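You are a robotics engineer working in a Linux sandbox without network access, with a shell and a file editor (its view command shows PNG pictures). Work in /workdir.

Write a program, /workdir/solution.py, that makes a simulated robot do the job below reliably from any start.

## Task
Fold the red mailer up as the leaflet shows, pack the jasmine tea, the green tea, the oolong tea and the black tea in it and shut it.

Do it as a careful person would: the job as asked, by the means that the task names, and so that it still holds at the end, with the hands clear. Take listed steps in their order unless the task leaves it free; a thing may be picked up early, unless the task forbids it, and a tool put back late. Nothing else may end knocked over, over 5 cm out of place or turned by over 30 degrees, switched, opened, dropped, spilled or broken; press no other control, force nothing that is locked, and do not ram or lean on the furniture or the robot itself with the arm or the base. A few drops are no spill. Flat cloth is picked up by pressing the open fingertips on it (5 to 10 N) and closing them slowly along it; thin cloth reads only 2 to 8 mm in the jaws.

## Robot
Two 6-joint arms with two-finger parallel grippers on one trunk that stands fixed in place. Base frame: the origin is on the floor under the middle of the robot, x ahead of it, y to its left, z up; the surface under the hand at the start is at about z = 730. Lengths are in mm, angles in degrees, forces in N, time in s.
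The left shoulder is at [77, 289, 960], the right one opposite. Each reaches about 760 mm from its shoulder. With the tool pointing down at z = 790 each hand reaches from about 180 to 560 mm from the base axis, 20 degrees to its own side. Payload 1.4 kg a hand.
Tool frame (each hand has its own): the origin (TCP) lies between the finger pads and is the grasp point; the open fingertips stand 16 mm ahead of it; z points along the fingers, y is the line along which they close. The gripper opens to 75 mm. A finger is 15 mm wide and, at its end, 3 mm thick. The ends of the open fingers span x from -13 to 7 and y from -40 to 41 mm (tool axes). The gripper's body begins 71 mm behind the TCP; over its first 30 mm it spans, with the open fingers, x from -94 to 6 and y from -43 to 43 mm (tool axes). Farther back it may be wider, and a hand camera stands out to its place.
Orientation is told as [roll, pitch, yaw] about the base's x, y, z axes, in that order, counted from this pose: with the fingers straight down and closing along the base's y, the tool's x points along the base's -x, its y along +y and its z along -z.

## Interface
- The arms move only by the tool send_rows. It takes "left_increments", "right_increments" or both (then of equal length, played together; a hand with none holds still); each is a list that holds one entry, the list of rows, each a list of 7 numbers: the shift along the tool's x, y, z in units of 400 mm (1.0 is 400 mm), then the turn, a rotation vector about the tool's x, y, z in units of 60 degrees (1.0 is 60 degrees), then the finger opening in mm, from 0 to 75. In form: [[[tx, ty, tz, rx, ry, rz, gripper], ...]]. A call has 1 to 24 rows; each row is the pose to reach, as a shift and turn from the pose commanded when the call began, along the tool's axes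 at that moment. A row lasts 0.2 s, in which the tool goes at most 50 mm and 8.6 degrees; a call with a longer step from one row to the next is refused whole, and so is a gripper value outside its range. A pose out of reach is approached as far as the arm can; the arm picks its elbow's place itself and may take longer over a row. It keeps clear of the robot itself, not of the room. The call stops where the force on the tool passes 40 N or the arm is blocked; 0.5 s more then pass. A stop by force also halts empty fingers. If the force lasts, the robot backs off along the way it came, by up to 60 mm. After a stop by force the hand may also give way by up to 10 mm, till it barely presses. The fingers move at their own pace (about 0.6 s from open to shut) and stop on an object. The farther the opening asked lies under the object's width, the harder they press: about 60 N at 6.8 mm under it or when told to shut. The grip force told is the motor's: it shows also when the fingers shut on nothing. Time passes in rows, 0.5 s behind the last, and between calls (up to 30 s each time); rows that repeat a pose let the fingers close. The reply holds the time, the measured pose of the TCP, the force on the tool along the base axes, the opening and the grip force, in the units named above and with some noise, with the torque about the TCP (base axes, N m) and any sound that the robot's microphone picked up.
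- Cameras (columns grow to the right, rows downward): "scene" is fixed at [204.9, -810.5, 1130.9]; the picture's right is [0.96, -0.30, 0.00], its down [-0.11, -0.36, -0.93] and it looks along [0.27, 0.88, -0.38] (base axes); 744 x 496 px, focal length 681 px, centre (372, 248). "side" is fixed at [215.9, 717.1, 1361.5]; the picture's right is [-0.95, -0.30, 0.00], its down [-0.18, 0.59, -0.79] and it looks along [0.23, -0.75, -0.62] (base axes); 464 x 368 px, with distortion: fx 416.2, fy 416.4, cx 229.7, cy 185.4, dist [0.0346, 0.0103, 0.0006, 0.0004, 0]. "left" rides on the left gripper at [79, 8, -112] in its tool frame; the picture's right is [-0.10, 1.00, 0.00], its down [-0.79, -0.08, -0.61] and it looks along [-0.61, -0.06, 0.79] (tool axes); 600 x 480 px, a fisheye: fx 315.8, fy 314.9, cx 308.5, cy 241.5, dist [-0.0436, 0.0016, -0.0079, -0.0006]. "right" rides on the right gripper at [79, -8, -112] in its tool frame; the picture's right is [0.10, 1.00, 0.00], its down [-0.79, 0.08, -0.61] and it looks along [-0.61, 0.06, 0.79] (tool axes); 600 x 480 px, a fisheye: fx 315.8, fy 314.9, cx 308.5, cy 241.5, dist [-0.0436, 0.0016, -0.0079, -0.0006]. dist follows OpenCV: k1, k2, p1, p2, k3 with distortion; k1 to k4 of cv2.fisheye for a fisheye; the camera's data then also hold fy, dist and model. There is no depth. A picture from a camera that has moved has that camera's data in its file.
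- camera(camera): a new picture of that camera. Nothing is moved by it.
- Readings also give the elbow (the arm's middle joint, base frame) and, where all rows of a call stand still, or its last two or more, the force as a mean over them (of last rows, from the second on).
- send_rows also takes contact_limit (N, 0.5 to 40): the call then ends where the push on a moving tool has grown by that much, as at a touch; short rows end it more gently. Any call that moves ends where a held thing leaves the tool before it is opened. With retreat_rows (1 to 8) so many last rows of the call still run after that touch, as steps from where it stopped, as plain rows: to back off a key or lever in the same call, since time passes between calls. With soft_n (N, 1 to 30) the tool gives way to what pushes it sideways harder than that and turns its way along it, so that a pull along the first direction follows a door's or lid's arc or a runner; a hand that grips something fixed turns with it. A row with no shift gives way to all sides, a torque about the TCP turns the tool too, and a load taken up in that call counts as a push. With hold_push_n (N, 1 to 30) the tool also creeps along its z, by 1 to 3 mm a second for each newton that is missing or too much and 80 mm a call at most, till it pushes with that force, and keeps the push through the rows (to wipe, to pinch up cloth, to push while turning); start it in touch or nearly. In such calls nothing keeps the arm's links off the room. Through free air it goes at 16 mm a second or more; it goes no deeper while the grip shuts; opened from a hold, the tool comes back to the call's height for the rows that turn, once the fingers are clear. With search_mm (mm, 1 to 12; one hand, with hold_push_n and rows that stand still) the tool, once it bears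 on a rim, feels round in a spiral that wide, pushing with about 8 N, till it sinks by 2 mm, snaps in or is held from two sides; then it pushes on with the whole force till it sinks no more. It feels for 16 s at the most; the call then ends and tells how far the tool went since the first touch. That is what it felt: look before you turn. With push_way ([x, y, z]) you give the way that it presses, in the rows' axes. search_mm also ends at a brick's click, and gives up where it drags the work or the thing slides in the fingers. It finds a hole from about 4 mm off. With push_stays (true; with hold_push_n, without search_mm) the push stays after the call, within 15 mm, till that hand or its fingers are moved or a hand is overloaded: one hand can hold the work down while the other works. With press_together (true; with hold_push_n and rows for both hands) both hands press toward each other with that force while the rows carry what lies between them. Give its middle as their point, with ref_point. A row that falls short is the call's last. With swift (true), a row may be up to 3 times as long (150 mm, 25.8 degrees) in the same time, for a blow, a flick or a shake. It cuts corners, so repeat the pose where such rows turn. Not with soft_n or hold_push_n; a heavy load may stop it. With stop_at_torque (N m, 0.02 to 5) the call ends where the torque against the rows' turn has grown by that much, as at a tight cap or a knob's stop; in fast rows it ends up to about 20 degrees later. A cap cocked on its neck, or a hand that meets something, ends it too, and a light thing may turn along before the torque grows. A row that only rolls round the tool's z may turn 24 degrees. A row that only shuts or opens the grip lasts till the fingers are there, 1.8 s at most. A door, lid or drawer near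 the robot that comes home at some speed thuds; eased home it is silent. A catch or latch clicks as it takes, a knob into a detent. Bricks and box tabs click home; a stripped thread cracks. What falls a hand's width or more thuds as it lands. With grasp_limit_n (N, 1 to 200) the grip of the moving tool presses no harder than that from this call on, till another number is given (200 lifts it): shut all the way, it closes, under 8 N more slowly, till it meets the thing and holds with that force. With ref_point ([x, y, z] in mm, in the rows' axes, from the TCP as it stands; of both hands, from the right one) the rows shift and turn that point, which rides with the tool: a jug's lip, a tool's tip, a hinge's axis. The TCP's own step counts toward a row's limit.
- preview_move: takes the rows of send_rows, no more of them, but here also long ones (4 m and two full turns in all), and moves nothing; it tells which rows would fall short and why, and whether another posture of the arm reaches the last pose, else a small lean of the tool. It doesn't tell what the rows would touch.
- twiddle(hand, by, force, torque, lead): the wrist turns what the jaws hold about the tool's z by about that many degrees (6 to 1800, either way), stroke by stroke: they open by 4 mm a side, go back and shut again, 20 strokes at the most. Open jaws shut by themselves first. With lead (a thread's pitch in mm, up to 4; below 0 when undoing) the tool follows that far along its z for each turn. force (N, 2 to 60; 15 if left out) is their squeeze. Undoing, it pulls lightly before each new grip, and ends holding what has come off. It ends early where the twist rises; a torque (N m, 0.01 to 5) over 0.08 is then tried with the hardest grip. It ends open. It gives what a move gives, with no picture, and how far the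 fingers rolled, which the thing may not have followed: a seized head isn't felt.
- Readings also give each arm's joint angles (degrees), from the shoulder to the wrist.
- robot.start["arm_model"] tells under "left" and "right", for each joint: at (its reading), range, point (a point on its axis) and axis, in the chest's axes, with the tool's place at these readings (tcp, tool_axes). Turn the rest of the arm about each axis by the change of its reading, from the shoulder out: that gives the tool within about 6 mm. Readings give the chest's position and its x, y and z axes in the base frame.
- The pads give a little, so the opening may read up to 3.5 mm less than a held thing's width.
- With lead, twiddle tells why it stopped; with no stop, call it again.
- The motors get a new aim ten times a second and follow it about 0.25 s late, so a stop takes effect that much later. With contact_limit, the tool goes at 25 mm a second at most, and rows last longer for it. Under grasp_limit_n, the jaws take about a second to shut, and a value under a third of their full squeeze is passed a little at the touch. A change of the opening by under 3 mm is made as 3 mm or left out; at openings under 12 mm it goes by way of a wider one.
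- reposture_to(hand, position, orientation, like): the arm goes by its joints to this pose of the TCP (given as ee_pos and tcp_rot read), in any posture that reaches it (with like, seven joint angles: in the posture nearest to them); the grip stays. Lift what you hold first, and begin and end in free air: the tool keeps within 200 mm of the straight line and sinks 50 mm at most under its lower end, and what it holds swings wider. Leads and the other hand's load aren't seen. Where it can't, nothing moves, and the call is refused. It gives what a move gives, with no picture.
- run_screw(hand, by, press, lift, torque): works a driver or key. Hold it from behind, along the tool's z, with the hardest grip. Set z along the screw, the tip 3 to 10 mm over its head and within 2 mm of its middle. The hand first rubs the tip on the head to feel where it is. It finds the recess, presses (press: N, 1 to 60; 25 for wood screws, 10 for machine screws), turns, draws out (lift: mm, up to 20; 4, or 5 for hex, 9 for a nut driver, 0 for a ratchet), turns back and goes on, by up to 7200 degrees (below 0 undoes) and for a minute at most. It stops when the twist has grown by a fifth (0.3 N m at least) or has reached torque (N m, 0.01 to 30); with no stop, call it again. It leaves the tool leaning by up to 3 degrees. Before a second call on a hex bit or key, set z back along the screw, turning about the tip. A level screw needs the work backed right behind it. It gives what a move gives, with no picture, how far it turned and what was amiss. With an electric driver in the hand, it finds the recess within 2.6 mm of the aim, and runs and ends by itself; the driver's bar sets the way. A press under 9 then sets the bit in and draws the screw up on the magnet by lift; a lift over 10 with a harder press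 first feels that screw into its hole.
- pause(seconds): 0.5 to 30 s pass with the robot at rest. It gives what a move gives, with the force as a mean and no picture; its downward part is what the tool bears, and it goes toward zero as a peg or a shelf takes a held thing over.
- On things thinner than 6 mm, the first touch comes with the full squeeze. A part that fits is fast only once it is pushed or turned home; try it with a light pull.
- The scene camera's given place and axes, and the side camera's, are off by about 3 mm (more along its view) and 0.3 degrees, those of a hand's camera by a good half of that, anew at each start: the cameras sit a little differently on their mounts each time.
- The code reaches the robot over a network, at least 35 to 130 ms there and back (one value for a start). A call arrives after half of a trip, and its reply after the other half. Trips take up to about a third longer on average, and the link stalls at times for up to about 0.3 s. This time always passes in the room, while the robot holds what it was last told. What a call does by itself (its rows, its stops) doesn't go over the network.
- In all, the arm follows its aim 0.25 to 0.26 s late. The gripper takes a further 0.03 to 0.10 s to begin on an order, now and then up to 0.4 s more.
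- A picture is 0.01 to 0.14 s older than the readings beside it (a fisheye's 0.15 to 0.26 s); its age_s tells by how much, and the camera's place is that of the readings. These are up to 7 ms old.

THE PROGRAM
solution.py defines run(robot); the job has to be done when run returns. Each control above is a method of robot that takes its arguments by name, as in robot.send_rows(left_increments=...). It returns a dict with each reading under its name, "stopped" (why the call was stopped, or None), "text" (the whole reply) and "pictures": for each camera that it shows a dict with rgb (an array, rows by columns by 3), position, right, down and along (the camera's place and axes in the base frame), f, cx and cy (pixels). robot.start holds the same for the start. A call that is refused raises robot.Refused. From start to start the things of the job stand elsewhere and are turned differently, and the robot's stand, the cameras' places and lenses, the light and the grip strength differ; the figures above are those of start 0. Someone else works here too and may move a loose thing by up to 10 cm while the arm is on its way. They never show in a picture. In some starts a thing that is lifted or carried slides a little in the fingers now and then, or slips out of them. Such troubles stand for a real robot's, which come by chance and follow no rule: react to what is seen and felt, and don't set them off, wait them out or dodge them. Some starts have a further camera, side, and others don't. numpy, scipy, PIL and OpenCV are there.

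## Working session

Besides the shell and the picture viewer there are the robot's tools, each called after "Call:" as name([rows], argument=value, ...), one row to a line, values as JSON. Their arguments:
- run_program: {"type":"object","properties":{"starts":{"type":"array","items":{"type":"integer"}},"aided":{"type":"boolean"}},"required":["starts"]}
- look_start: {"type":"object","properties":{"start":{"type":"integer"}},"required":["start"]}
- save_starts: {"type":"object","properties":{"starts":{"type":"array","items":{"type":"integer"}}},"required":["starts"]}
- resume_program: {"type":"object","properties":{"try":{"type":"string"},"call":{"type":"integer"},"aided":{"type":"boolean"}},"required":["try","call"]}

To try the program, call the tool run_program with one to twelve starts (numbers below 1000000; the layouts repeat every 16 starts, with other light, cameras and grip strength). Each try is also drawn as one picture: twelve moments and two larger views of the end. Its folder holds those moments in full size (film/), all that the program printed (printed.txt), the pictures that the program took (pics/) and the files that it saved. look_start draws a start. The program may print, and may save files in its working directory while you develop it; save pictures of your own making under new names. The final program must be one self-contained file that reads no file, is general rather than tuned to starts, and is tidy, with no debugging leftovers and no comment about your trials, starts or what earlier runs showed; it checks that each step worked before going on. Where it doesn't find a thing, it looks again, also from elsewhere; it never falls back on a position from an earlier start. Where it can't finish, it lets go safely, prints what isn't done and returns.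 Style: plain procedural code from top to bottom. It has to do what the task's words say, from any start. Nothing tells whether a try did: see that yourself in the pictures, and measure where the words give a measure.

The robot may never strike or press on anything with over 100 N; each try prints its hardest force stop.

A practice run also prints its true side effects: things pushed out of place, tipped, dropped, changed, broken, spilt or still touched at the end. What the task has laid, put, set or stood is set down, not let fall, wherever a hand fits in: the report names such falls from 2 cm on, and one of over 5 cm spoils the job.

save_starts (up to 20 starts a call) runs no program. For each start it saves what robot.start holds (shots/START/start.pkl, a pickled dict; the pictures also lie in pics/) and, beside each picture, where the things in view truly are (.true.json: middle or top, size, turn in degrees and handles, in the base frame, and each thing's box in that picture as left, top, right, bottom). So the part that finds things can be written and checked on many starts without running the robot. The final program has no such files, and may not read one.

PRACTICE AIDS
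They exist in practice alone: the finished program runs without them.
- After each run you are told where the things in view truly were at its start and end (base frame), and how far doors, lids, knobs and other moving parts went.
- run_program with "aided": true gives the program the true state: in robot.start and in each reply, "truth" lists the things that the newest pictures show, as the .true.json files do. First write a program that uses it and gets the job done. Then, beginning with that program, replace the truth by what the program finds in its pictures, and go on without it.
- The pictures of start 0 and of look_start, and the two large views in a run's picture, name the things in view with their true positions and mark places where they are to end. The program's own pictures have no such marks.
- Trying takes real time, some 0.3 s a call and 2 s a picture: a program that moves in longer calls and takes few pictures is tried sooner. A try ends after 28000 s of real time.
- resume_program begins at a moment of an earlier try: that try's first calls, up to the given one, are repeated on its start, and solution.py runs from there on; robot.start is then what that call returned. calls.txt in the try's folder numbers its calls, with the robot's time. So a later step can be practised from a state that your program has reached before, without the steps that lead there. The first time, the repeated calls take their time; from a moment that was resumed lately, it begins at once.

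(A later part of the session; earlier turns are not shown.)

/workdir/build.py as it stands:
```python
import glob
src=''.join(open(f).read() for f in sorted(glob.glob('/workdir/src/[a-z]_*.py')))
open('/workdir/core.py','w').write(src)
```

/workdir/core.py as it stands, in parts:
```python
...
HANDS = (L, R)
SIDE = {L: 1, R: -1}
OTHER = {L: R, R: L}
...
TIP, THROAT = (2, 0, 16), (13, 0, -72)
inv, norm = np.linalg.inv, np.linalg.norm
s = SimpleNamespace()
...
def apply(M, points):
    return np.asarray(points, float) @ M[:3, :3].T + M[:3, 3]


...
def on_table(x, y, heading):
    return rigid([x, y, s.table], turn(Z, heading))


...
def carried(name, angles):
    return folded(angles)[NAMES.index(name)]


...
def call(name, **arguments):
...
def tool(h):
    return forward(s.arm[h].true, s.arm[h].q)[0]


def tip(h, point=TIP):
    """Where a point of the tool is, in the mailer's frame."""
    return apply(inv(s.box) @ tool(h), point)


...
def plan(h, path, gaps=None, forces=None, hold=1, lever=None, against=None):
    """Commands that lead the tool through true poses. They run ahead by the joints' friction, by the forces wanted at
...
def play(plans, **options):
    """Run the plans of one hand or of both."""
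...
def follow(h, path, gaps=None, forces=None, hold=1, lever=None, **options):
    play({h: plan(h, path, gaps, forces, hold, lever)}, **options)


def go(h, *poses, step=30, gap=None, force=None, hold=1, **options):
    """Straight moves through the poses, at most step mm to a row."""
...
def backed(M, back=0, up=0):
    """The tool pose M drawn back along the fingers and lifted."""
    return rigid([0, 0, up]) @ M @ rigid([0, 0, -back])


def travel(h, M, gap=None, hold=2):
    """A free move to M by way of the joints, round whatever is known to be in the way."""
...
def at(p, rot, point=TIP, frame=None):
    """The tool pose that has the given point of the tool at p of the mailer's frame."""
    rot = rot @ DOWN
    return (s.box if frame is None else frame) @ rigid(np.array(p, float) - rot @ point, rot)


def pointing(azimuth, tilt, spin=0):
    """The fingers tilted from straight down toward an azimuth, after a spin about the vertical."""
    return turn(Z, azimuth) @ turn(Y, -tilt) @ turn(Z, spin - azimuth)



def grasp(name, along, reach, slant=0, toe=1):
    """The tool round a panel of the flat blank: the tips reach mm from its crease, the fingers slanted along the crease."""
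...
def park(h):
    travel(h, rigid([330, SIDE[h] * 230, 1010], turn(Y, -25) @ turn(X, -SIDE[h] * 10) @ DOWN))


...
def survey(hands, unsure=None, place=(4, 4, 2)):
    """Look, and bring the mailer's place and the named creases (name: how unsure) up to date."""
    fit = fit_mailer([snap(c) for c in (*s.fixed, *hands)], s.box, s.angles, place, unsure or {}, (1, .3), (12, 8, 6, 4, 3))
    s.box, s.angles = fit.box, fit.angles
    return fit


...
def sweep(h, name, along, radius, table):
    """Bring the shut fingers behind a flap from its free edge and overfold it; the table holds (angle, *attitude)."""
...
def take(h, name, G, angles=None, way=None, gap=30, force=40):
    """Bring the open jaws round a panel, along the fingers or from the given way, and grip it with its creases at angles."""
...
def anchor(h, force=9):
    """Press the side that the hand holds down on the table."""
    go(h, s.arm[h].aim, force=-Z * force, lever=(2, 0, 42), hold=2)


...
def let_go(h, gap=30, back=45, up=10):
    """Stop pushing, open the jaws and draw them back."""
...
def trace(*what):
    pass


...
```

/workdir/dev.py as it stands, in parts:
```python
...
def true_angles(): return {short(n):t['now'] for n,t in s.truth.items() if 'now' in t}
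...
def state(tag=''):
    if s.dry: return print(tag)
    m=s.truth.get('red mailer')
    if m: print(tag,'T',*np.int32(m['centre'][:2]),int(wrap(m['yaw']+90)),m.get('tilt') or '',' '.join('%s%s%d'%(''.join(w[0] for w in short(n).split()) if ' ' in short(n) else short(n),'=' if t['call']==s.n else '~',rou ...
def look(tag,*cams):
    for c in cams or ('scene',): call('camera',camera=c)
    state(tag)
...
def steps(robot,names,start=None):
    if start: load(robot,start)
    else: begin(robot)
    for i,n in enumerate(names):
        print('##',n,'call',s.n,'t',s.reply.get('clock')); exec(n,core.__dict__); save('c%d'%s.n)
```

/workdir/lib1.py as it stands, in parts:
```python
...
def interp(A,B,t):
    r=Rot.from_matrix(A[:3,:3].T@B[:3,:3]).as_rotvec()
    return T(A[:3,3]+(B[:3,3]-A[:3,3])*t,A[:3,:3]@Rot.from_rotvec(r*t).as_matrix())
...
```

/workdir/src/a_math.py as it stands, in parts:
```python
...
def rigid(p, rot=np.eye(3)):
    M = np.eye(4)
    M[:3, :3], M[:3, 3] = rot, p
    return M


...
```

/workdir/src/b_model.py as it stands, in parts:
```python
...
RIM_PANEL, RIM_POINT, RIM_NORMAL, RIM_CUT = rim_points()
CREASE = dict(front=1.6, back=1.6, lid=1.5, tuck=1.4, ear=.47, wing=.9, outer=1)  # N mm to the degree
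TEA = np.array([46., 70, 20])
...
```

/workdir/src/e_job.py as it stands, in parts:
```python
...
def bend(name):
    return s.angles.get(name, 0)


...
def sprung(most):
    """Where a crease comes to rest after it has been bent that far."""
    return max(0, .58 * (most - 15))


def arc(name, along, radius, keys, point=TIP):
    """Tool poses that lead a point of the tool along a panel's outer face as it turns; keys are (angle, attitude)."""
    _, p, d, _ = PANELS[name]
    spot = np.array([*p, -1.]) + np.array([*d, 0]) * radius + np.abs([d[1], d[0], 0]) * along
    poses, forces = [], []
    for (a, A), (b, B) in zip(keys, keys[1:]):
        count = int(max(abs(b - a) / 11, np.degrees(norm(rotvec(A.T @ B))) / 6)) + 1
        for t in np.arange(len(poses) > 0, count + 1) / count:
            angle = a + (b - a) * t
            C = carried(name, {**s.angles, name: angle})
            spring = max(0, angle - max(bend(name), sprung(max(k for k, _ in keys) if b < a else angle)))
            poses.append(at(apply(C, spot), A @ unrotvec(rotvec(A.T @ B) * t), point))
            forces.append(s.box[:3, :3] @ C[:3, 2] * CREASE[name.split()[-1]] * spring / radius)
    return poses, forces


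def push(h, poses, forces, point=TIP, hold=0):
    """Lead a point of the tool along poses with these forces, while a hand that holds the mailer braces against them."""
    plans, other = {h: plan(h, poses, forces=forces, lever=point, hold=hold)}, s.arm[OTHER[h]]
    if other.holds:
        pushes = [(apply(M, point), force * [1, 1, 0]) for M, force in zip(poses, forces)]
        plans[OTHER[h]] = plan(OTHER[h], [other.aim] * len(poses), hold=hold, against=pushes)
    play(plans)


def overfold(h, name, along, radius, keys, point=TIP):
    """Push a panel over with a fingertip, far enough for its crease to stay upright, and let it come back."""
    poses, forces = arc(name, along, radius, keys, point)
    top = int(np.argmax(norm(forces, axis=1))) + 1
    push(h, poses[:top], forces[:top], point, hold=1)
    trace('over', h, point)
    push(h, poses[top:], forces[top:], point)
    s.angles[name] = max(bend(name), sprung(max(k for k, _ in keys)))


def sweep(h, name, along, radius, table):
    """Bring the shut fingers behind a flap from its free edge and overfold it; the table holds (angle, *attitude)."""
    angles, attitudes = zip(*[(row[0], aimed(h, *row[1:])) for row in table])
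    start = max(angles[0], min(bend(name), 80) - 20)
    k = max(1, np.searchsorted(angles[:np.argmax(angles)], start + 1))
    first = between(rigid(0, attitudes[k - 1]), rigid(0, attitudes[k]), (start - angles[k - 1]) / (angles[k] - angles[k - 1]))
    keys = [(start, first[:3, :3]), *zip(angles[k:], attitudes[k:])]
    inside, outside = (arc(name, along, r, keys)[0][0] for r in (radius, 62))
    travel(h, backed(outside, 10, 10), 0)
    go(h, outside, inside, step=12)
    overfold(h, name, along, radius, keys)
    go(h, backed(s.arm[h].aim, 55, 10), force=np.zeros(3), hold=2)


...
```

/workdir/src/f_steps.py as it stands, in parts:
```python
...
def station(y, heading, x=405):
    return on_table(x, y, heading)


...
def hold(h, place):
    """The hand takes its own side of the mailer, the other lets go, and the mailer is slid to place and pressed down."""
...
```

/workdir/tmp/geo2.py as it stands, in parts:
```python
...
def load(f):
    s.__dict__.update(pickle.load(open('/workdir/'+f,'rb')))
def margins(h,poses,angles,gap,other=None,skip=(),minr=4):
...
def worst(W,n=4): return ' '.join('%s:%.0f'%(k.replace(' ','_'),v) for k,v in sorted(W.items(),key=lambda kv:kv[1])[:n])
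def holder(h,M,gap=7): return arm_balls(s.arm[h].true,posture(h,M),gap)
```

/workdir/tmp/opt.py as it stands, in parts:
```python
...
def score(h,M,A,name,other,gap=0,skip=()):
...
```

```bash
cd /workdir/tmp; cat > t1.py <<'E'
from opt import *
load('runs/095_start6/c493.pkl')
base={**s.angles,'back':90,'front':90,'lid':0,'left wing':90,'right wing':0,'tuck':78}
s.box=on_table(405,0,-8)
M=at([-55,45,40],pointing(-90,40,-90)); other=holder(L,M,2)
name='right wing'; _,p,d,_=PANELS[name]
for t in (135,176):
  out=[]
  for along in (158,):
   for g in product((15,25,35,45,55),(58,66,74),(-110,-90,-70,-50,-30,-10,10,30)):
    A={**base,name:t}; spot=apply(carried(name,A),np.array([*p,-1.])+np.array([*d,0])*38+np.abs([d[1],d[0],0])*along)
    v,W=score(R,at(spot,pointing(*g)),A,name,other,0,('lid',)); out.append((v,along,g,worst(W)))
  for o in sorted(out,reverse=True)[:8]: print(t,*o[1:])
E
OMP_NUM_THREADS=1 python t1.py
```

```text
135 158 (55, 58, -50) right_wing:27 tuck:27 j6:29 j3:31
135 158 (55, 66, -50) j4:25 j6:25 j3:28 right_wing:29
135 158 (45, 66, -30) j3:25 j4:26 right_wing:28 tuck:31
135 158 (15, 66, -50) j3:24 tuck:27 j4:33 arm:34
135 158 (25, 66, -30) j3:24 tuck:25 j4:30 right_wing:32
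135 158 (55, 66, -30) right_wing:24 j3:29 j4:30 tuck:31
135 158 (45, 66, -10) right_wing:24 tuck:24 j3:26 j4:30
135 158 (45, 58, -50) tuck:23 j3:27 j6:30 right_wing:31
176 158 (15, 74, -50) tuck:14 j4:16 right_top:18 right_outer:18
176 158 (25, 74, -30) tuck:10 j4:14 right_wing:17 lid:22
176 158 (25, 74, -50) j4:9 tuck:15 right_wing:17 right_top:18
176 158 (35, 66, -70) right_wing:9 j6:12 tuck:14 j4:20
176 158 (35, 74, -30) right_wing:9 j4:11 tuck:15 lid:21
176 158 (25, 66, -70) tuck:9 arm:10 j6:16 right_wing:16
176 158 (35, 74, -10) right_wing:8 tuck:9 j4:15 lid:21
176 158 (35, 74, -50) j4:7 right_wing:8 tuck:16 right_top:20
```

```bash
cd /workdir; cat >> src/f_steps.py <<'E'


def fold_wing(h):
    name = h + ' wing'
    sweep(h, name, 161, 38, [(-25, -50, 50, 50), (90, -45, 60, 45), (177, -22, 71, 42), (115, -40, 62, 45)])
    survey([h], {name: 8, 'lid': 4})


def fold_flaps():
    """One hand holds the lid through its right wing while the other folds the left wing and the tuck flap; then they swap."""
    hold(R, station(0, -8))
    let_go(R)
    G = grasp('right wing', 165, -12, -15)
    travel(R, backed(s.box @ carried('lid', s.angles) @ G, 75, 15), 40, hold=3)
    survey([R], {'lid': 3, 'right wing': 6, 'left wing': 6})
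    take(R, 'right wing', G, {'right wing': 0}, (0, -75, 20), 40, 50)
    anchor(R, 4)
    fold_wing(L)
    sweep(L, 'tuck', -35, 42, [(-30, 0, 30, 0), (90, 0, 45, 0), (155, 0, 55, 0), (105, 0, 55, 0)])
    survey([L], {'tuck': 10, 'lid': 3})
    take(L, 'front', inv(carried('front', s.angles)) @ at([-55, 45, 40], pointing(-90, 40, -90), frame=np.eye(4)), {}, (-8, 18, 32), 24)
    anchor(L, 8)
    let_go(R, 40, 75)
    fold_wing(R)
    let_go(L, 24, 40)


def corner(h, lid, tuck, back=25, front=36):
    """The tool pose and opening that put one fingertip on the lid and the other on the tuck flap, so far from their crease."""
    angles = {'back': 90, 'lid': lid, 'tuck': tuck}
    B, F = apply(carried('lid', angles), [224 - back, 0, 0]), apply(carried('tuck', angles), [224 + front, 0, 0])
    tilt, gap = np.degrees(np.arctan2(*(B - F)[[2, 0]])), norm(B - F)
    return at((B + F) / 2, pointing(0, tilt, -SIDE[h] * 90)), gap


def on_lid(h, lid, tilt, gap, back=25):
    """The tool pose that puts the far fingertip on the lid."""
    B = apply(carried('lid', {'back': 90, 'lid': lid}), [224 - back, 0, 0])
    return at(B, pointing(0, tilt, -SIDE[h] * 90), (2, SIDE[h] * gap / 2, 16))


def shut(h):
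    """Lead the lid down with one finger, pinch the tuck flap in behind the front wall with the other, and press it home."""
    park(OTHER[h])
    travel(h, backed(on_lid(h, -8, 0, 74), up=45), 74, hold=3)
    go(h, on_lid(h, -8, 0, 74), step=15, hold=0)
    for part in ((0, 5, 10, 15, 20), (25, 30, 35), (40, 45, 50, 54)):
        follow(h, [on_lid(h, lid, 0, 74) for lid in part], hold=1)
        trace('lid', h, (2, SIDE[h] * 37, 16))
    poses, gaps = zip(*[corner(h, 54, tuck, 25, front) for tuck, front in zip(range(55, 126, 10), np.linspace(43, 36, 8))])
    follow(h, poses, gaps, hold=3)
    trace('pinched', h)
    poses, gaps = zip(*[corner(h, lid, 125) for lid in (58, 62, 65, 68)])
    follow(h, poses, gaps, hold=2)
    trace('entered', h)
    follow(h, [on_lid(h, 69 + k, 40 - 5 * k, 40) for k in range(9)], [40], hold=0)
    trace('opened', h)
    follow(h, [on_lid(h, lid, 0, 40, 18) for lid in (80, 84, 88, 90)], forces=-Z * 8, lever=(2, SIDE[h] * 20, 16), hold=4)
    trace('pressed', h, (2, SIDE[h] * 20, 16))
    go(h, backed(s.arm[h].aim, up=60), force=[np.zeros(3)], step=10, hold=3)
    trace('free', h)
E
python build.py; cd tmp; cat > t1.py <<'E'
from geo2 import *
load('runs/095_start6/c493.pkl')
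base={**s.angles,'back':90,'front':90,'lid':0,'left wing':90,'right wing':90,'tuck':80}
for hd in (-20,-8,8):
  s.box=on_table(405,0,hd)
  for h in HANDS:
    print(hd,h,worst(margins(h,[backed(on_lid(h,-8,0,74),up=45)]+[on_lid(h,l,0,74) for l in (0,30,54)],[{**base,'lid':l} for l in (0,0,30,54)],74,None,('lid',))),end=' | ')
    K=[(54,80),(54,125),(68,125)]; P,G=zip(*[corner(h,*k) for k in K])
    print(worst(margins(h,P,[{**base,'lid':l,'tuck':t} for l,t in K],list(G),None,('lid','tuck'))),np.round(G))
E
OMP_NUM_THREADS=1 python t1.py
```

```text
-20 left ik:-99 | front:8 tuck:31 lid:32 right_wing:35 [49. 31. 31.]
-20 right ik:-99 | front:8 j4:25 reach:27 j5:29 [49. 31. 31.]
-8 left ik:-99 | front:8 tuck:31 lid:32 right_wing:35 [49. 31. 31.]
-8 right ik:-99 | front:8 tuck:31 j4:32 lid:32 [49. 31. 31.]
8 left ik:-99 | front:8 j4:31 tuck:31 lid:32 [49. 31. 31.]
8 right ik:-99 | front:8 tuck:31 lid:32 left_wing:35 [49. 31. 31.]
```

```bash
cd /workdir; python - <<'E'
t=open('src/f_steps.py').read()
t=t.replace("""    travel(h, backed(on_lid(h, -8, 0, 74), up=45), 74, hold=3)
    go(h, on_lid(h, -8, 0, 74), step=15, hold=0)
    for part in ((0, 5, 10, 15, 20), (25, 30, 35), (40, 45, 50, 54)):
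        follow(h, [on_lid(h, lid, 0, 74) for lid in part], hold=1)
""","""    travel(h, backed(on_lid(h, -15, 27, 74), 45), 74, hold=3)
    go(h, on_lid(h, -15, 27, 74), step=15, hold=0)
    for part in ((-10, -5, 0, 5, 10, 15, 20), (25, 30, 35), (40, 45, 50, 54)):
        follow(h, [on_lid(h, lid, np.interp(lid, [0, 54], [27, 0]), 74) for lid in part], hold=1)
""")
open('src/f_steps.py','w').write(t)
E
python build.py; cd tmp; cat > t1.py <<'E'
from geo2 import *
load('runs/095_start6/c493.pkl')
base={**s.angles,'back':90,'front':90,'lid':0,'left wing':90,'right wing':90,'tuck':80}
for hd in (-8,):
  s.box=on_table(405,0,hd)
  for h in HANDS:
    print(hd,h,worst(margins(h,[backed(on_lid(h,-15,27,74),45)]+[on_lid(h,l,np.interp(l,[0,54],[27,0]),74) for l in (-15,0,20,35,54)],[{**base,'lid':l} for l in (0,0,0,20,35,54)],74,None,('lid','tuck'))))
E
OMP_NUM_THREADS=1 python t1.py; cd ..; cat > solution.py <<'E'
import sys; sys.path.insert(0,'/workdir')
from exp import *
@guarded
def run(robot):
    steps(robot,['s.mute=["ear","inner","top","outer"]; fold_flaps()','shut(L); park(L); look("end","scene",L)'],'/workdir/runs/095_start6/c493.pkl')
E
```

```text
-8 left tuck:19 j4:22 lid:24 right_wing:24
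-8 right tuck:19 j4:19 left_wing:23 lid:24
```

Call:
resume_program(try="095_start6", call=493, aided=true)

```text
start 6: the program ran to its end; ended at 889 s after 78 calls; force stops 0; side effects: none; picture: runs/096_start6/film.png
truly, at the start (base frame, mm): red mailer middle [377.0, -31.0, 731.0], turned -88.0 degrees; jasmine tea middle [469.0, 258.0, 740.0], turned -90.0 degrees; red mailer inside top [381.0, -31.0, 732.0], turned -88.0 degrees; green tea middle [577.0, -320.0, 740.0], turned -141.0 degrees; oolong tea middle [625.0, 261.0, 740.0], turned 128.0 degrees; black tea middle [279.0, -320.0, 740.0], turned -158.0 degrees; red mailer right outer wall middle [381.0, -153.0, 731.0], turned to -0.0 degrees (shut 90.0, open 0.0); red mailer right wall top middle [382.0, -185.0, 731.0], turned to 0.0 degrees (shut 90.0, open 0.0); red mailer right front ear middle [296.0, -148.0, 731.0], turned to -0.0 degrees (shut 90.0, open 0.0); red mailer right inner wall middle [383.0, -216.0, 731.0], turned to 0.0 degrees (shut 90.0, open 0.0); red mailer left front ear middle [289.0, 80.0, 731.0], turned to -0.0 degrees (shut 90.0, open 0.0); red mailer right back ear middle [464.0, -142.0, 731.0], turned to 0.0 degrees (shut 90.0, open 0.0); red mailer front wall middle [291.0, -34.0, 731.0], turned to 0.0 degrees (shut 90.0, open 0.0); red mailer left outer wall middle [373.0, 90.0, 731.0], turned to -0.0 degrees (shut 90.0, open 0.0); red mailer left wall top middle [371.0, 122.0, 731.0], turned to 0.0 degrees (shut 90.0, open 0.0); red mailer back wall middle [462.0, -28.0, 731.0], turned to -0.0 degrees (shut 90.0, open 0.0)
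truly, at the end (base frame, mm): red mailer middle [385.0, -1.0, 731.0], turned -94.0 degrees; jasmine tea middle [398.0, 30.0, 742.0], turned -94.0 degrees; red mailer inside top [389.0, -1.0, 732.0], turned -94.0 degrees; green tea middle [394.0, -36.0, 762.0], turned -92.0 degrees; oolong tea middle [402.0, 30.0, 762.0], turned 85.0 degrees; black tea middle [389.0, -35.0, 742.0], turned -92.0 degrees; red mailer right lid wing middle [418.0, -94.0, 847.0], turned to 65.7 degrees (shut 90.0, open 0.0); red mailer left lid wing middle [428.0, 78.0, 847.0], turned to 91.2 degrees (shut 90.0, open 0.0); red mailer tuck flap middle [429.0, -4.0, 919.0], turned to 43.2 degrees (shut 90.0, open 0.0); red mailer right wall top middle [379.0, -90.0, 790.0], turned to 80.3 degrees (shut 90.0, open 0.0); red mailer left wall top middle [391.0, 89.0, 790.0], turned to 85.3 degrees (shut 90.0, open 0.0); red mailer right outer wall middle [379.0, -93.0, 761.0], turned to 89.6 degrees (shut 90.0, open 0.0); red mailer right inner wall middle [379.0, -87.0, 762.0], turned to 98.9 degrees (shut 90.0, open 0.0); red mailer left outer wall middle [391.0, 91.0, 761.0], turned to 89.5 degrees (shut 90.0, open 0.0); red mailer left inner wall middle [391.0, 85.0, 761.0], turned to 94.0 degrees (shut 90.0, open 0.0); red mailer lid middle [444.0, -5.0, 845.0], turned to -1.3 degrees (shut 90.0, open 0.0)
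truly, parts that move: red mailer right outer wall turns from 90 (shut) to 0 (open) degrees: -0 at the start, -0 to 90.5 on the way, 89.6 at the end; red mailer right wall top turns from 90 (shut) to 0 (open) degrees: 0 at the start, -2.3 to 85.1 on the way, 80.3 at the end; red mailer right front ear turns from 90 (shut) to 0 (open) degrees: -0 at the start, -0 to 90.2 on the way, 89.5 at the end; red mailer right inner wall turns from 90 (shut) to 0 (open) degrees: 0 at the start, 0 to 136 on the way, 98.9 at the end; red mailer left front ear turns from 90 (shut) to 0 (open) degrees: -0 at the start, -0 to 89.9 on the way, 89.5 at the end; red mailer right back ear turns from 90 (shut) to 0 (open) degrees: 0 at the start, 0 to 169.1 on the way, 89.5 at the end; red mailer front wall turns from 90 (shut) to 0 (open) degrees: 0 at the start, 0 to 90.4 on the way, 89.7 at the end; red mailer left outer wall turns from 90 (shut) to 0 (open) degrees: -0 at the start, -0 to 90.4 on the way, 89.5 at the end
## s.mute=["ear","inner","top","outer"]; fold_flaps() call 493 t 753.5
  sv 497 off [4. 1.] -0.5 moved 1 0 q 0.86 n 623 
took r [ -1.1 -90.5  32.3] g 7.3 34.4 F [3.9, 3.9, -0.3]  T 399 -7 0  front=90 back=91
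swung r [ -2.4 -89.4  31.8] g 7.6 34.8 F [-3.9, -4.8, 3.0]  T 399 -2 -7  front=90 back=91
  sv 512 off [6. 0.] 0.3 moved 3 1 q 0.86 n 562 lid 3/0 rw 7/0 lw 12/11
took r [ 51.5 -71.6 102.8] g 1.7 56.8 F [2.6, 0.6, -0.3]  T 395 -1 -7  front=90 back=91 lw=11
over l [47.1 47.2 97.6] g 0.0 44.1 F [-4.7, 2.9, 4.3]  T 398 0 -9  back=90 rw=-3 lw=172
  sv 526 off [5. 0.] 0.2 moved 4 1 q 0.90 n 356 lw 91/91 lid 1/-1
over l [ 62.5 -37.3 169.6] g 0.0 43.8 F [-1.7, -0.2, 9.0]  T 393 -2 -6  front=90 back=90 lw=91 tuck=63
  sv 535 off [4. 0.] 0.3 moved 11 4 q 0.73 n 630 tuck 95/31 lid 3/-1
took l [-54.8  46.4  37.4] g 2.2 35.0 F [5.0, 0.0, 0.4]  T 386 -1 -4  front=90 rw=2 lw=91
over r [ 42.2 -41.3  98.4] g 0.0 43.8 F [-4.5, -1.6, 5.4]  T 386 -1 -4  front=90 back=85 rw=128 lid=-12
  sv 553 off [2. 0.] 0.1 moved 2 0 q 0.55 n 195 rw 94/66 lid -1/-5?
CHECKPOINT c556 call 556
## shut(L); park(L); look("end","scene",L) call 556 t 854.4
lid l [ 27.    2.2 135.9] g 74.2 0.0 F [-4.6, 7.0, -1.0]  T 386 0 -4  front=90 back=89 rw=66 lid=-2 lw=91 tuck=42
lid l [  6.4   0.3 126.4] g 74.2 0.1 F [-6.0, 7.4, -1.4]  T 386 0 -4  front=90 back=89 rw=66 lid=-1 lw=91 tuck=43
lid l [-14.    0.4 107.2] g 74.2 0.2 F [-6.6, 5.6, -1.0]  T 386 0 -4  front=90 rw=66 lid=-1 lw=91 tuck=43
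pinched l [-23.1   2.1  95.7] g 31.1 0.0 F [2.0, -5.1, -2.2]  T 386 0 -4  front=90 rw=66 lid=-1 lw=91 tuck=43
entered l [-29.5   1.9  77.1] g 31.1 0.0 F [0.1, -0.2, 3.9]  T 386 0 -4  front=90 back=89 lid=-1
opened l [-41.7  -1.3  76.8] g 40.3 0.0 F [-5.7, 5.4, 0.1]  T 385 -1 -4  front=90 back=89 lid=-1 lw=91
pressed l [-45.5   6.2  36.3] g 40.3 0.2 F [0.5, 0.6, 2.1]  T 385 -1 -4  front=90 back=89 lid=-1
free l [-58.9   0.1 118. ] g 40.3 0.0 F [-0.2, -0.3, -3.2]  T 385 -1 -4  front=90 rw=66 lid=-1 lw=91 tuck=43
end T 385 -1 -4  rw=66 lw=91 tuck=43
CHECKPOINT c571 call 571
```

```bash
cd /workdir; ls runs/096_start6/film runs/096_start6/pics; sed -n 1,3p runs/096_start6/calls.txt | cut -c1-200; sed -n '524,536p;556,562p' runs/096_start6/calls.txt | cut -c1-160
```

```text
runs/096_start6/film:
00_523s.png
01_550s.png
02_613s.png
03_646s.png
04_680s.png
05_716s.png
06_756s.png
07_778s.png
08_800s.png
09_817s.png
10_889s.png
11_889s.png

runs/096_start6/pics:
553_scene.json
553_scene.png
554_side.json
554_side.png
555_right.json
555_right.png
568_scene.json
568_scene.png
569_side.json
569_side.png
570_right.json
570_right.png
582_scene.json
582_scene.png
583_side.json
583_side.png
584_left.json
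584_left.png
591_scene.json
591_scene.png
592_side.json
592_side.png
593_left.json
593_left.png
609_scene.json
609_scene.png
610_side.json
610_side.png
611_right.json
611_right.png
628_scene.json
628_scene.png
629_left.json
629_left.png
1 0.8 s reposture_to
2 1.6 s reposture_to
3 4.7 s send_rows
524 800.0 s camera
525 800.1 s camera
526 800.1 s camera
527 805.9 s send_rows
528 807.5 s send_rows
529 809.1 s send_rows
530 813.5 s send_rows
531 815.1 s send_rows
532 816.7 s send_rows
533 816.7 s camera
534 816.8 s camera
535 816.8 s camera
536 822.1 s send_rows
556 854.4 s send_rows
557 858.8 s send_rows
558 864.5 s send_rows
559 865.2 s send_rows
560 866.6 s send_rows
561 868.8 s send_rows
562 870.2 s send_rows
```

View /workdir/runs/096_start6/film.png

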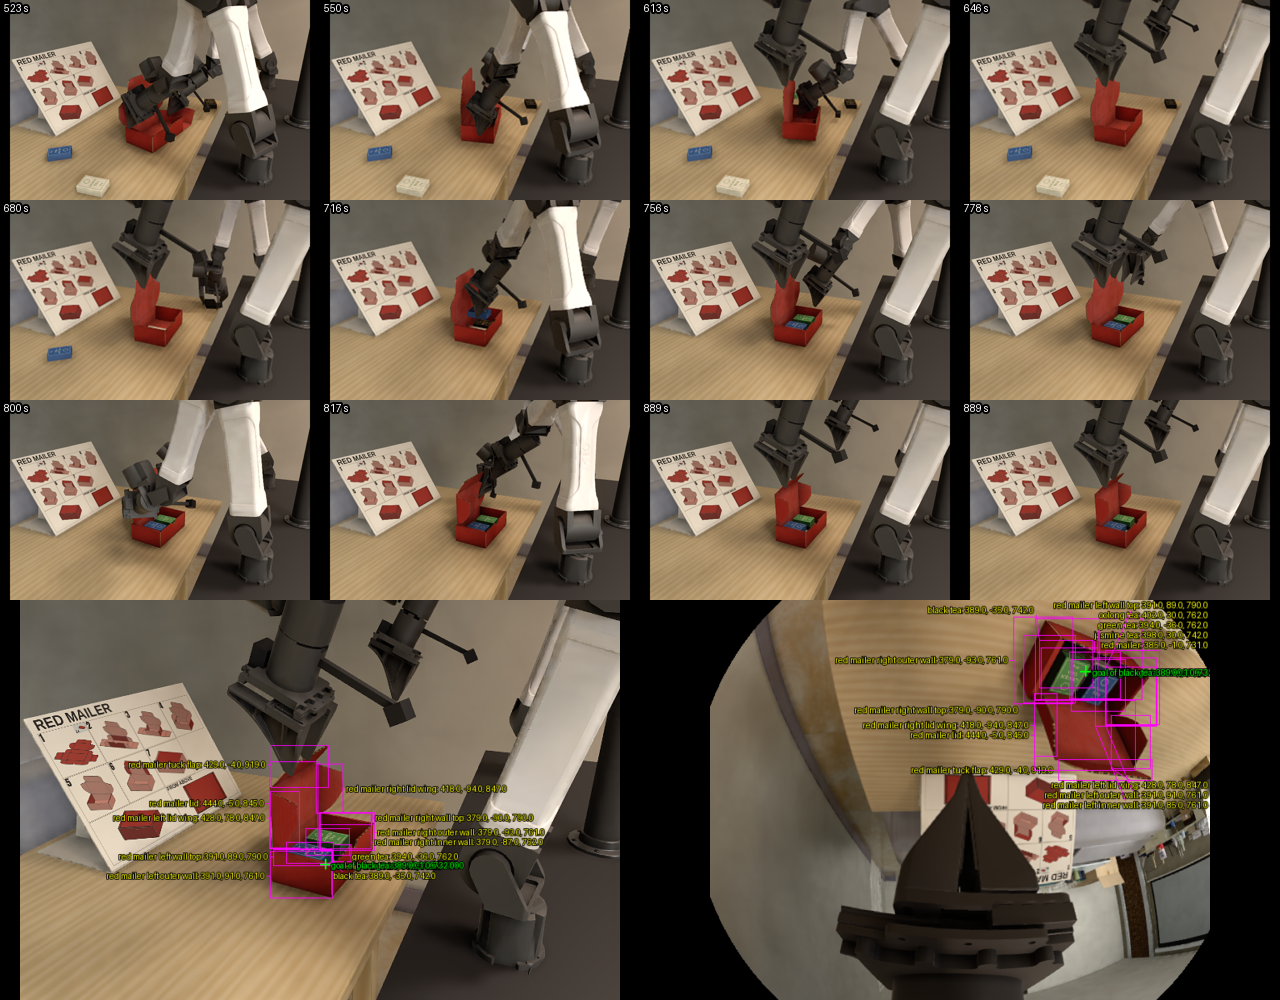

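```bash
cd /workdir; cat exp.py | head -5; python - <<'E'
t=open('src/f_steps.py').read()
t=t.replace('''    fold_wing(L)
    sweep(L, 'tuck\'''','''    fold_wing(L)


def fold_tuck():
    sweep(L, 'tuck\'''').replace('''    survey([L], {'tuck': 10, 'lid': 3})
''','''    survey([L], {'tuck': 10, 'lid': 3})


def fold_last():
''')
open('src/f_steps.py','w').write(t)
E
python build.py
cat > exp.py <<'E'
from dev import *
core.look=look; core.show=show; core.state=state
def slow_push(h, poses, forces, point=TIP, hold=0, n=2):
    for i in range(0,len(poses),n):
        _push(h,poses[i:i+n],forces[i:i+n],point,hold if i+n>=len(poses) else 0)
        a=s.arm[h]; o=OTHER[h]
        print('aim',apply(inv(s.box)@a.aim,point).round(),'err',(tip(h,point)-apply(inv(s.box)@a.aim,point)).round(),'ff',(a.force@s.box[:3,:3]).round(1),'holder',(tip(o)-apply(inv(s.box)@s.arm[o].aim,TIP)).round(),end=' '); state()
_push=core.push
def slow(on=True): core.push=slow_push if on else _push
core.slow=slow
E
cat > solution.py <<'E'
import sys; sys.path.insert(0,'/workdir')
from exp import *
@guarded
def run(robot):
    steps(robot,['s.mute=["ear","inner","top","outer","front","wing"]; fold_flaps()','slow(); fold_tuck()'],'/workdir/runs/095_start6/c493.pkl')
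E
```

```text
from dev import *
TH=(13,0,-72)
def latch_a(h,rolls,gap=15,forces=(14,18,22,26,30,33),u=-40):
    heard=s.heard
    go(h,astride(h,86,62,0,u,TH),step=4,gap=[gap],lever=TH,hold=0); trace('0',h,TH)
```

Call:
resume_program(try="095_start6", call=493, aided=true)

```text
start 6: the program ran to its end; ended at 824 s after 53 calls; force stops 0; side effects: present lid is still touched; present right dust is still touched; picture: runs/097_start6/film.png
truly, at the start (base frame, mm): red mailer middle [377.0, -31.0, 731.0], turned -88.0 degrees; jasmine tea middle [469.0, 258.0, 740.0], turned -90.0 degrees; red mailer inside top [381.0, -31.0, 732.0], turned -88.0 degrees; green tea middle [577.0, -320.0, 740.0], turned -141.0 degrees; oolong tea middle [625.0, 261.0, 740.0], turned 128.0 degrees; black tea middle [279.0, -320.0, 740.0], turned -158.0 degrees; red mailer right outer wall middle [381.0, -153.0, 731.0], turned to -0.0 degrees (shut 90.0, open 0.0); red mailer right wall top middle [382.0, -185.0, 731.0], turned to 0.0 degrees (shut 90.0, open 0.0); red mailer right front ear middle [296.0, -148.0, 731.0], turned to -0.0 degrees (shut 90.0, open 0.0); red mailer right inner wall middle [383.0, -216.0, 731.0], turned to 0.0 degrees (shut 90.0, open 0.0); red mailer left front ear middle [289.0, 80.0, 731.0], turned to -0.0 degrees (shut 90.0, open 0.0); red mailer right back ear middle [464.0, -142.0, 731.0], turned to 0.0 degrees (shut 90.0, open 0.0); red mailer front wall middle [291.0, -34.0, 731.0], turned to 0.0 degrees (shut 90.0, open 0.0); red mailer left outer wall middle [373.0, 90.0, 731.0], turned to -0.0 degrees (shut 90.0, open 0.0); red mailer left wall top middle [371.0, 122.0, 731.0], turned to 0.0 degrees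 (shut 90.0, open 0.0); red mailer back wall middle [462.0, -28.0, 731.0], turned to -0.0 degrees (shut 90.0, open 0.0)
truly, at the end (base frame, mm): red mailer middle [387.0, -2.0, 731.0], turned -94.0 degrees; jasmine tea middle [395.0, 30.0, 742.0], turned -95.0 degrees; red mailer inside top [390.0, -2.0, 732.0], turned -94.0 degrees; green tea middle [382.0, -35.0, 762.0], turned -93.0 degrees; oolong tea middle [390.0, 31.0, 762.0], turned 85.0 degrees; red mailer right lid wing middle [433.0, -109.0, 846.0], turned to 2.3 degrees (shut 90.0, open 0.0); red mailer right wall top middle [380.0, -91.0, 790.0], turned to 80.3 degrees (shut 90.0, open 0.0); red mailer tuck flap middle [427.0, -5.0, 921.0], turned to 32.0 degrees (shut 90.0, open 0.0); red mailer lid middle [441.0, -6.0, 845.0], turned to -0.7 degrees (shut 90.0, open 0.0); red mailer right inner wall middle [381.0, -88.0, 762.0], turned to 98.9 degrees (shut 90.0, open 0.0); red mailer right outer wall middle [380.0, -94.0, 761.0], turned to 89.6 degrees (shut 90.0, open 0.0); red mailer back wall middle [442.0, -6.0, 761.0], turned to 91.0 degrees (shut 90.0, open 0.0); red mailer left lid wing middle [425.0, 78.0, 846.0], turned to 90.8 degrees (shut 90.0, open 0.0); red mailer front wall middle [331.0, 2.0, 760.0], turned to 90.4 degrees (shut 90.0, open 0.0); red mailer left wall top middle [393.0, 87.0, 790.0], turned to 85.3 degrees (shut 90.0, open 0.0); red mailer left inner wall middle [392.0, 84.0, 761.0], turned to 93.9 degrees (shut 90.0, open 0.0)
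truly, parts that move: red mailer right outer wall turns from 90 (shut) to 0 (open) degrees: -0 at the start, -0 to 90.2 on the way, 89.6 at the end; red mailer right wall top turns from 90 (shut) to 0 (open) degrees: 0 at the start, 0 to 82.3 on the way, 80.3 at the end; red mailer right front ear turns from 90 (shut) to 0 (open) degrees: -0 at the start, -0 to 89.7 on the way, 89.5 at the end; red mailer right inner wall turns from 90 (shut) to 0 (open) degrees: 0 at the start, 0 to 98.9 on the way, 98.9 at the end; red mailer left front ear turns from 90 (shut) to 0 (open) degrees: -0 at the start, -0 to 89.5 on the way, 89.5 at the end; red mailer right back ear turns from 90 (shut) to 0 (open) degrees: 0 at the start, 0 to 0 on the way, 0 at the end; red mailer front wall turns from 90 (shut) to 0 (open) degrees: 0 at the start, 0 to 90.4 on the way, 90.4 at the end; red mailer left outer wall turns from 90 (shut) to 0 (open) degrees: -0 at the start, -0 to 89.5 on the way, 89.5 at the end
## s.mute=["ear","inner","top","outer","front","wing"]; fold_flaps() call 493 t 753.5
  sv 497 off [4. 1.] -0.5 moved 1 0 q 0.86 n 625 
took r [ -3.3 -91.4  30.1] g 7.3 34.3 F [0.8, 1.4, -0.3]  T 399 -8 1  back=91
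swung r [ -5.2 -89.9  29.2] g 7.3 34.6 F [-3.4, -4.4, 1.8]  T 399 -2 -7  back=91
  sv 512 off [ 4. -0.] 0.2 moved 3 1 q 0.87 n 657 lid 3/0 rw 6/0 lw 13/11
took r [ 53.5 -72.  104.3] g 1.7 57.2 F [6.0, 0.2, -0.3]  T 398 -2 -8  back=91
over l [47.8 46.9 98.6] g 0.0 44.0 F [-4.8, 3.8, 5.5]  T 399 -2 -9  back=90
  sv 527 off [4. 0.] 0.1 moved 2 1 q 0.90 n 357 lw 91/91 lid 2/-0
CHECKPOINT c527 call 527
## slow(); fold_tuck() call 527 t 800.7
aim [ 66. -35. 210.] err [ 3.  2. -3.] ff [0. 0. 0.] holder [-4. -3. -7.]  T 398 -2 -8  back=90 tuck=6
aim [ 52. -35. 211.] err [ 9.  3. -1.] ff [-0.3 -0.  -0.1] holder [-4. -3. -7.]  T 395 -3 -7  back=90 tuck=11
aim [ 38. -35. 206.] err [12.  2.  1.] ff [-0.6 -0.  -0.4] holder [-4. -3. -7.]  T 395 -3 -6  back=90 tuck=22
aim [ 26. -35. 197.] err [11.  2.  2.] ff [-0.6 -0.  -0.8] holder [-4. -3. -7.]  T 395 -3 -6  back=90 tuck=39
aim [ 18. -35. 185.] err [14.  2. 11.] ff [-0.4 -0.  -1.2] holder [-4. -3. -7.]  T 395 -3 -6  back=90 tuck=45
aim [ 15. -35. 171.] err [19.  1. 18.] ff [ 0.  -0.  -1.5] holder [-4. -3. -8.]  T 395 -3 -6  back=90 tuck=54
aim [ 17. -35. 155.] err [23. -1. 26.] ff [ 0.7 -0.  -1.7] holder [-4. -3. -7.]  T 395 -3 -6  back=90 tuck=55
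aim [ 25. -35. 142.] err [24. -2. 34.] ff [ 1.5  0.  -1.6] holder [-5. -3. -7.]  T 395 -3 -6  back=90 tuck=59
aim [ 38. -35. 132.] err [23. -4. 38.] ff [ 2.2  0.  -1. ] holder [-5. -3. -7.]  T 395 -3 -6  back=90 tuck=63
over l [ 60.9 -39.2 169.3] g 0.0 43.7 F [-0.4, 0.1, 9.2]  T 395 -3 -6  back=90 tuck=63
aim [ 26. -35. 141.] err [28. -2. 31.] ff [ 1.3  0.  -1.3] holder [-7. -2. -7.]  T 391 -3 -5  back=91 tuck=62
aim [ 18. -35. 153.] err [22.  0. 24.] ff [ 0.5 -0.  -1. ] holder [-8. -2. -8.]  T 388 -3 -4  back=91 tuck=60
aim [ 16. -35. 160.] err [21.  1. 20.] ff [ 0.2 -0.  -0.8] holder [-8. -2. -8.]  T 388 -2 -4  back=91 tuck=59
  sv 546 off [3. 1.] 0.3 moved 12 4 q 0.75 n 640 tuck 90/32 lid 3/-1
CHECKPOINT c546 call 546
```

```bash
cd /workdir; python - <<'E'
t=open('src/e_job.py').read()
old=t[t.index("def push("):t.index("def sweep(")]
new='''def push(h, poses, forces, point=TIP, hold=0):
    """Lead a point of the tool along poses with these forces, while a hand that holds the mailer braces against them."""
    plans, other = {h: plan(h, poses, forces=forces, lever=point, hold=hold)}, s.arm[OTHER[h]]
    if other.holds:
        pushes = [(apply(M, point), force * [1, 1, 0]) for M, force in zip(poses, forces)]
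        plans[OTHER[h]] = plan(OTHER[h], [other.aim] * len(poses), hold=hold, against=pushes)
    play(plans)


def overfold(h, name, along, radius, keys, point=TIP):
    """Push a panel over with a fingertip, far enough for its crease to stay upright, and let it come back.
    Every few rows the path is shifted by what the finger has lagged."""
    poses, forces = arc(name, along, radius, keys, point)
    top, shift = int(np.argmax(norm(forces, axis=1))) + 1, np.zeros(3)
    for rows in np.array_split(np.arange(top), (top + 2) // 3) + [[top - 1]]:
        push(h, [rigid(shift) @ poses[i] for i in rows], [forces[i] for i in rows], point, hold=1)
        lag = apply(poses[rows[-1]], point) - apply(tool(h), point)
        shift += .8 * lag
        shift *= min(1, 20 / norm(shift))
        trace(f'lag {lag.round()} {shift.round()}')
    trace('over', h, point)
    push(h, [rigid(shift * k) @ M for k, M in zip(np.linspace(.7, 0, len(poses) - top), poses[top:])], forces[top:], point)
    s.angles[name] = max(bend(name), sprung(max(k for k, _ in keys)))


'''
t=t.replace(old,new)
t=t.replace("CREASE[name.split()[-1]] * spring / radius","CREASE[name.split()[-1]] * (spring + min(spring, 15)) / radius")
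open('src/e_job.py','w').write(t)
t=open('src/a_math.py').read(); t2=open('src/b_model.py').read()
t2=t2.replace("CREASE = dict(front=1.6, back=1.6, lid=1.5, tuck=1.4, ear=.47, wing=.9, outer=1)","CREASE = dict(front=1.8, tuck=1.7, ear=.52, wing=1.05)")
open('src/b_model.py','w').write(t2)
t=open('src/f_steps.py').read()
t=t.replace("sweep(L, 'tuck', -35, 42, [(-30, 0, 30, 0), (90, 0, 45, 0), (155, 0, 55, 0), (105, 0, 55, 0)])","sweep(L, 'tuck', -40, 43, [(-30, 0, 35, 0), (90, 0, 35, 0), (155, 0, 55, 0), (105, 0, 55, 0)])")
open('src/f_steps.py','w').write(t)
E
python build.py; cat > solution.py <<'E'
import sys; sys.path.insert(0,'/workdir')
from exp import *
@guarded
def run(robot):
    steps(robot,['s.mute=["ear","inner","top","outer","front","left"]; fold_tuck(); s.angles["tuck"]=true_angles()["tuck"]','fold_last()'],'/workdir/runs/097_start6/c527.pkl')
E
echo "core.true_angles=true_angles; core.true_box=true_box" >> exp.py
```

```text
(no output)
```

Call:
resume_program(try="097_start6", call=527, aided=true)

```text
start 6: the program ran to its end; ended at 865 s after 43 calls; force stops 0; side effects: none; picture: runs/098_start6/film.png
truly, at the start (base frame, mm): red mailer middle [377.0, -31.0, 731.0], turned -88.0 degrees; jasmine tea middle [469.0, 258.0, 740.0], turned -90.0 degrees; red mailer inside top [381.0, -31.0, 732.0], turned -88.0 degrees; green tea middle [577.0, -320.0, 740.0], turned -141.0 degrees; oolong tea middle [625.0, 261.0, 740.0], turned 128.0 degrees; black tea middle [279.0, -320.0, 740.0], turned -158.0 degrees; red mailer right outer wall middle [381.0, -153.0, 731.0], turned to -0.0 degrees (shut 90.0, open 0.0); red mailer right wall top middle [382.0, -185.0, 731.0], turned to 0.0 degrees (shut 90.0, open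 0.0); red mailer right front ear middle [296.0, -148.0, 731.0], turned to -0.0 degrees (shut 90.0, open 0.0); red mailer right inner wall middle [383.0, -216.0, 731.0], turned to 0.0 degrees (shut 90.0, open 0.0); red mailer left front ear middle [289.0, 80.0, 731.0], turned to -0.0 degrees (shut 90.0, open 0.0); red mailer right back ear middle [464.0, -142.0, 731.0], turned to 0.0 degrees (shut 90.0, open 0.0); red mailer front wall middle [291.0, -34.0, 731.0], turned to 0.0 degrees (shut 90.0, open 0.0); red mailer left outer wall middle [373.0, 90.0, 731.0], turned to -0.0 degrees (shut 90.0, open 0.0); red mailer left wall top middle [371.0, 122.0, 731.0], turned to 0.0 degrees (shut 90.0, open 0.0); red mailer back wall middle [462.0, -28.0, 731.0], turned to -0.0 degrees (shut 90.0, open 0.0)
truly, at the end (base frame, mm): red mailer middle [391.0, -2.0, 731.0], turned -96.0 degrees; jasmine tea middle [400.0, 30.0, 742.0], turned -97.0 degrees; red mailer inside top [395.0, -2.0, 732.0], turned -96.0 degrees; green tea middle [385.0, -34.0, 762.0], turned -94.0 degrees; oolong tea middle [395.0, 31.0, 762.0], turned 83.0 degrees; black tea middle [386.0, -35.0, 742.0], turned -94.0 degrees; red mailer left wall top middle [400.0, 88.0, 790.0], turned to 85.3 degrees (shut 90.0, open 0.0); red mailer left front ear middle [369.0, 91.0, 759.0], turned to 89.5 degrees (shut 90.0, open 0.0); red mailer right lid wing middle [420.0, -87.0, 847.0], turned to 89.9 degrees (shut 90.0, open 0.0); red mailer left inner wall middle [400.0, 84.0, 761.0], turned to 93.9 degrees (shut 90.0, open 0.0); red mailer left outer wall middle [400.0, 90.0, 761.0], turned to 89.5 degrees (shut 90.0, open 0.0); red mailer right wall top middle [382.0, -91.0, 790.0], turned to 80.3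 degrees (shut 90.0, open 0.0); red mailer left lid wing middle [437.0, 76.0, 847.0], turned to 90.8 degrees (shut 90.0, open 0.0); red mailer front wall middle [335.0, 4.0, 760.0], turned to 90.4 degrees (shut 90.0, open 0.0); red mailer right front ear middle [351.0, -87.0, 759.0], turned to 89.5 degrees (shut 90.0, open 0.0); red mailer right outer wall middle [381.0, -93.0, 761.0], turned to 89.6 degrees (shut 90.0, open 0.0)
truly, parts that move: red mailer right outer wall turns from 90 (shut) to 0 (open) degrees: -0 at the start, -0 to 90.2 on the way, 89.6 at the end; red mailer right wall top turns from 90 (shut) to 0 (open) degrees: 0 at the start, 0 to 82.3 on the way, 80.3 at the end; red mailer right front ear turns from 90 (shut) to 0 (open) degrees: -0 at the start, -0 to 89.7 on the way, 89.5 at the end; red mailer right inner wall turns from 90 (shut) to 0 (open) degrees: 0 at the start, 0 to 98.9 on the way, 98.9 at the end; red mailer left front ear turns from 90 (shut) to 0 (open) degrees: -0 at the start, -0 to 89.5 on the way, 89.5 at the end; red mailer right back ear turns from 90 (shut) to 0 (open) degrees: 0 at the start, 0 to 0 on the way, 0 at the end; red mailer front wall turns from 90 (shut) to 0 (open) degrees: 0 at the start, 0 to 91.3 on the way, 90.4 at the end; red mailer left outer wall turns from 90 (shut) to 0 (open) degrees: -0 at the start, -0 to 89.6 on the way, 89.5 at the end
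## s.mute=["ear","inner","top","outer","front","left"]; fold_tuck(); s.angles["tuck"]=true_angles()["tuck"] call 527 t 800.9
lag [-8. -2.  1.] [-6. -2.  1.] T 397 -2 -8  back=90 rw=-1 tuck=6
lag [-6. -1.  2.] [-11.  -3.   3.] T 394 -3 -6  back=90 tuck=29
lag [ -3.   4. -12.] [-13.   1.  -7.] T 393 -3 -6  back=90 rw=1 tuck=44
lag [ 5. -5.  3.] [-9. -4. -4.] T 393 -3 -6  back=90 rw=1 tuck=94
lag [ 9. -5. 11.] [-2. -8.  4.] T 393 -3 -6  back=90 rw=1 tuck=128
lag [2. 2. 3.] [-1. -6.  7.] T 394 -3 -6  back=90 rw=1 tuck=160
lag [ 1.  3. -0.] [-0. -4.  6.] T 394 -3 -6  back=90 tuck=160
over l [ 36.7 -43.5 131. ] g 0.0 43.9 F [-0.8, -5.0, -1.6]  T 394 -3 -6  back=90 tuck=160
  sv 542 off [3. 1.] 0.4 moved 4 2 q 0.95 n 819 tuck 86/86 lid 3/0
CHECKPOINT c542 call 542
## fold_last() call 542 t 821.6
took l [-55.5  46.5  38.2] g 2.2 35.5 F [-2.0, 1.0, 1.0]  T 393 -3 -6  rw=1 tuck=86
lag [2. 3. 6.] [2. 2. 5.] T 391 -1 -6  rw=10
lag [3. 2. 5.] [4. 4. 9.] T 391 -2 -6 1 rw=29
lag [-1.  0.  0.] [4. 4. 9.] T 391 -2 -6  rw=54
lag [ 1. -3. -3.] [5. 2. 7.] T 391 -1 -6  rw=96
lag [-2. -3. -5.] [ 3. -1.  3.] T 391 -1 -6  rw=126 lid=-1 tuck=86
lag [-2.  4.  0.] [1. 2. 3.] T 391 -1 -6  rw=147 lid=-4 tuck=86
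lag [-2.  3. -1.] [0. 5. 2.] T 391 -1 -6  rw=168 lid=-6 tuck=86
lag [-1.  2.  1.] [-1.  6.  3.] T 391 -1 -6  rw=166 lid=-6 tuck=86
over r [ 53.7 -46.3 105.2] g 0.0 31.4 F [-2.5, -3.5, 4.6]  T 391 -1 -6  rw=166 lid=-6 tuck=86
  sv 567 off [2. 1.] 0.7 moved 5 0 q 0.88 n 311 rw 90/90 lid -0/-2?
CHECKPOINT c570 call 570
```

```bash
cd /workdir; cat > solution.py <<'E'
import sys; sys.path.insert(0,'/workdir')
from exp import *
@guarded
def run(robot):
    steps(robot,['s.mute=["ear","inner","top","outer","front","back"]; look("a",L); shut(L); look("b",L,"side"); park(L); call("pause",seconds=5); look("end","scene",L)'],'/workdir/runs/098_start6/c570.pkl')
E
```

```text
(no output)
```

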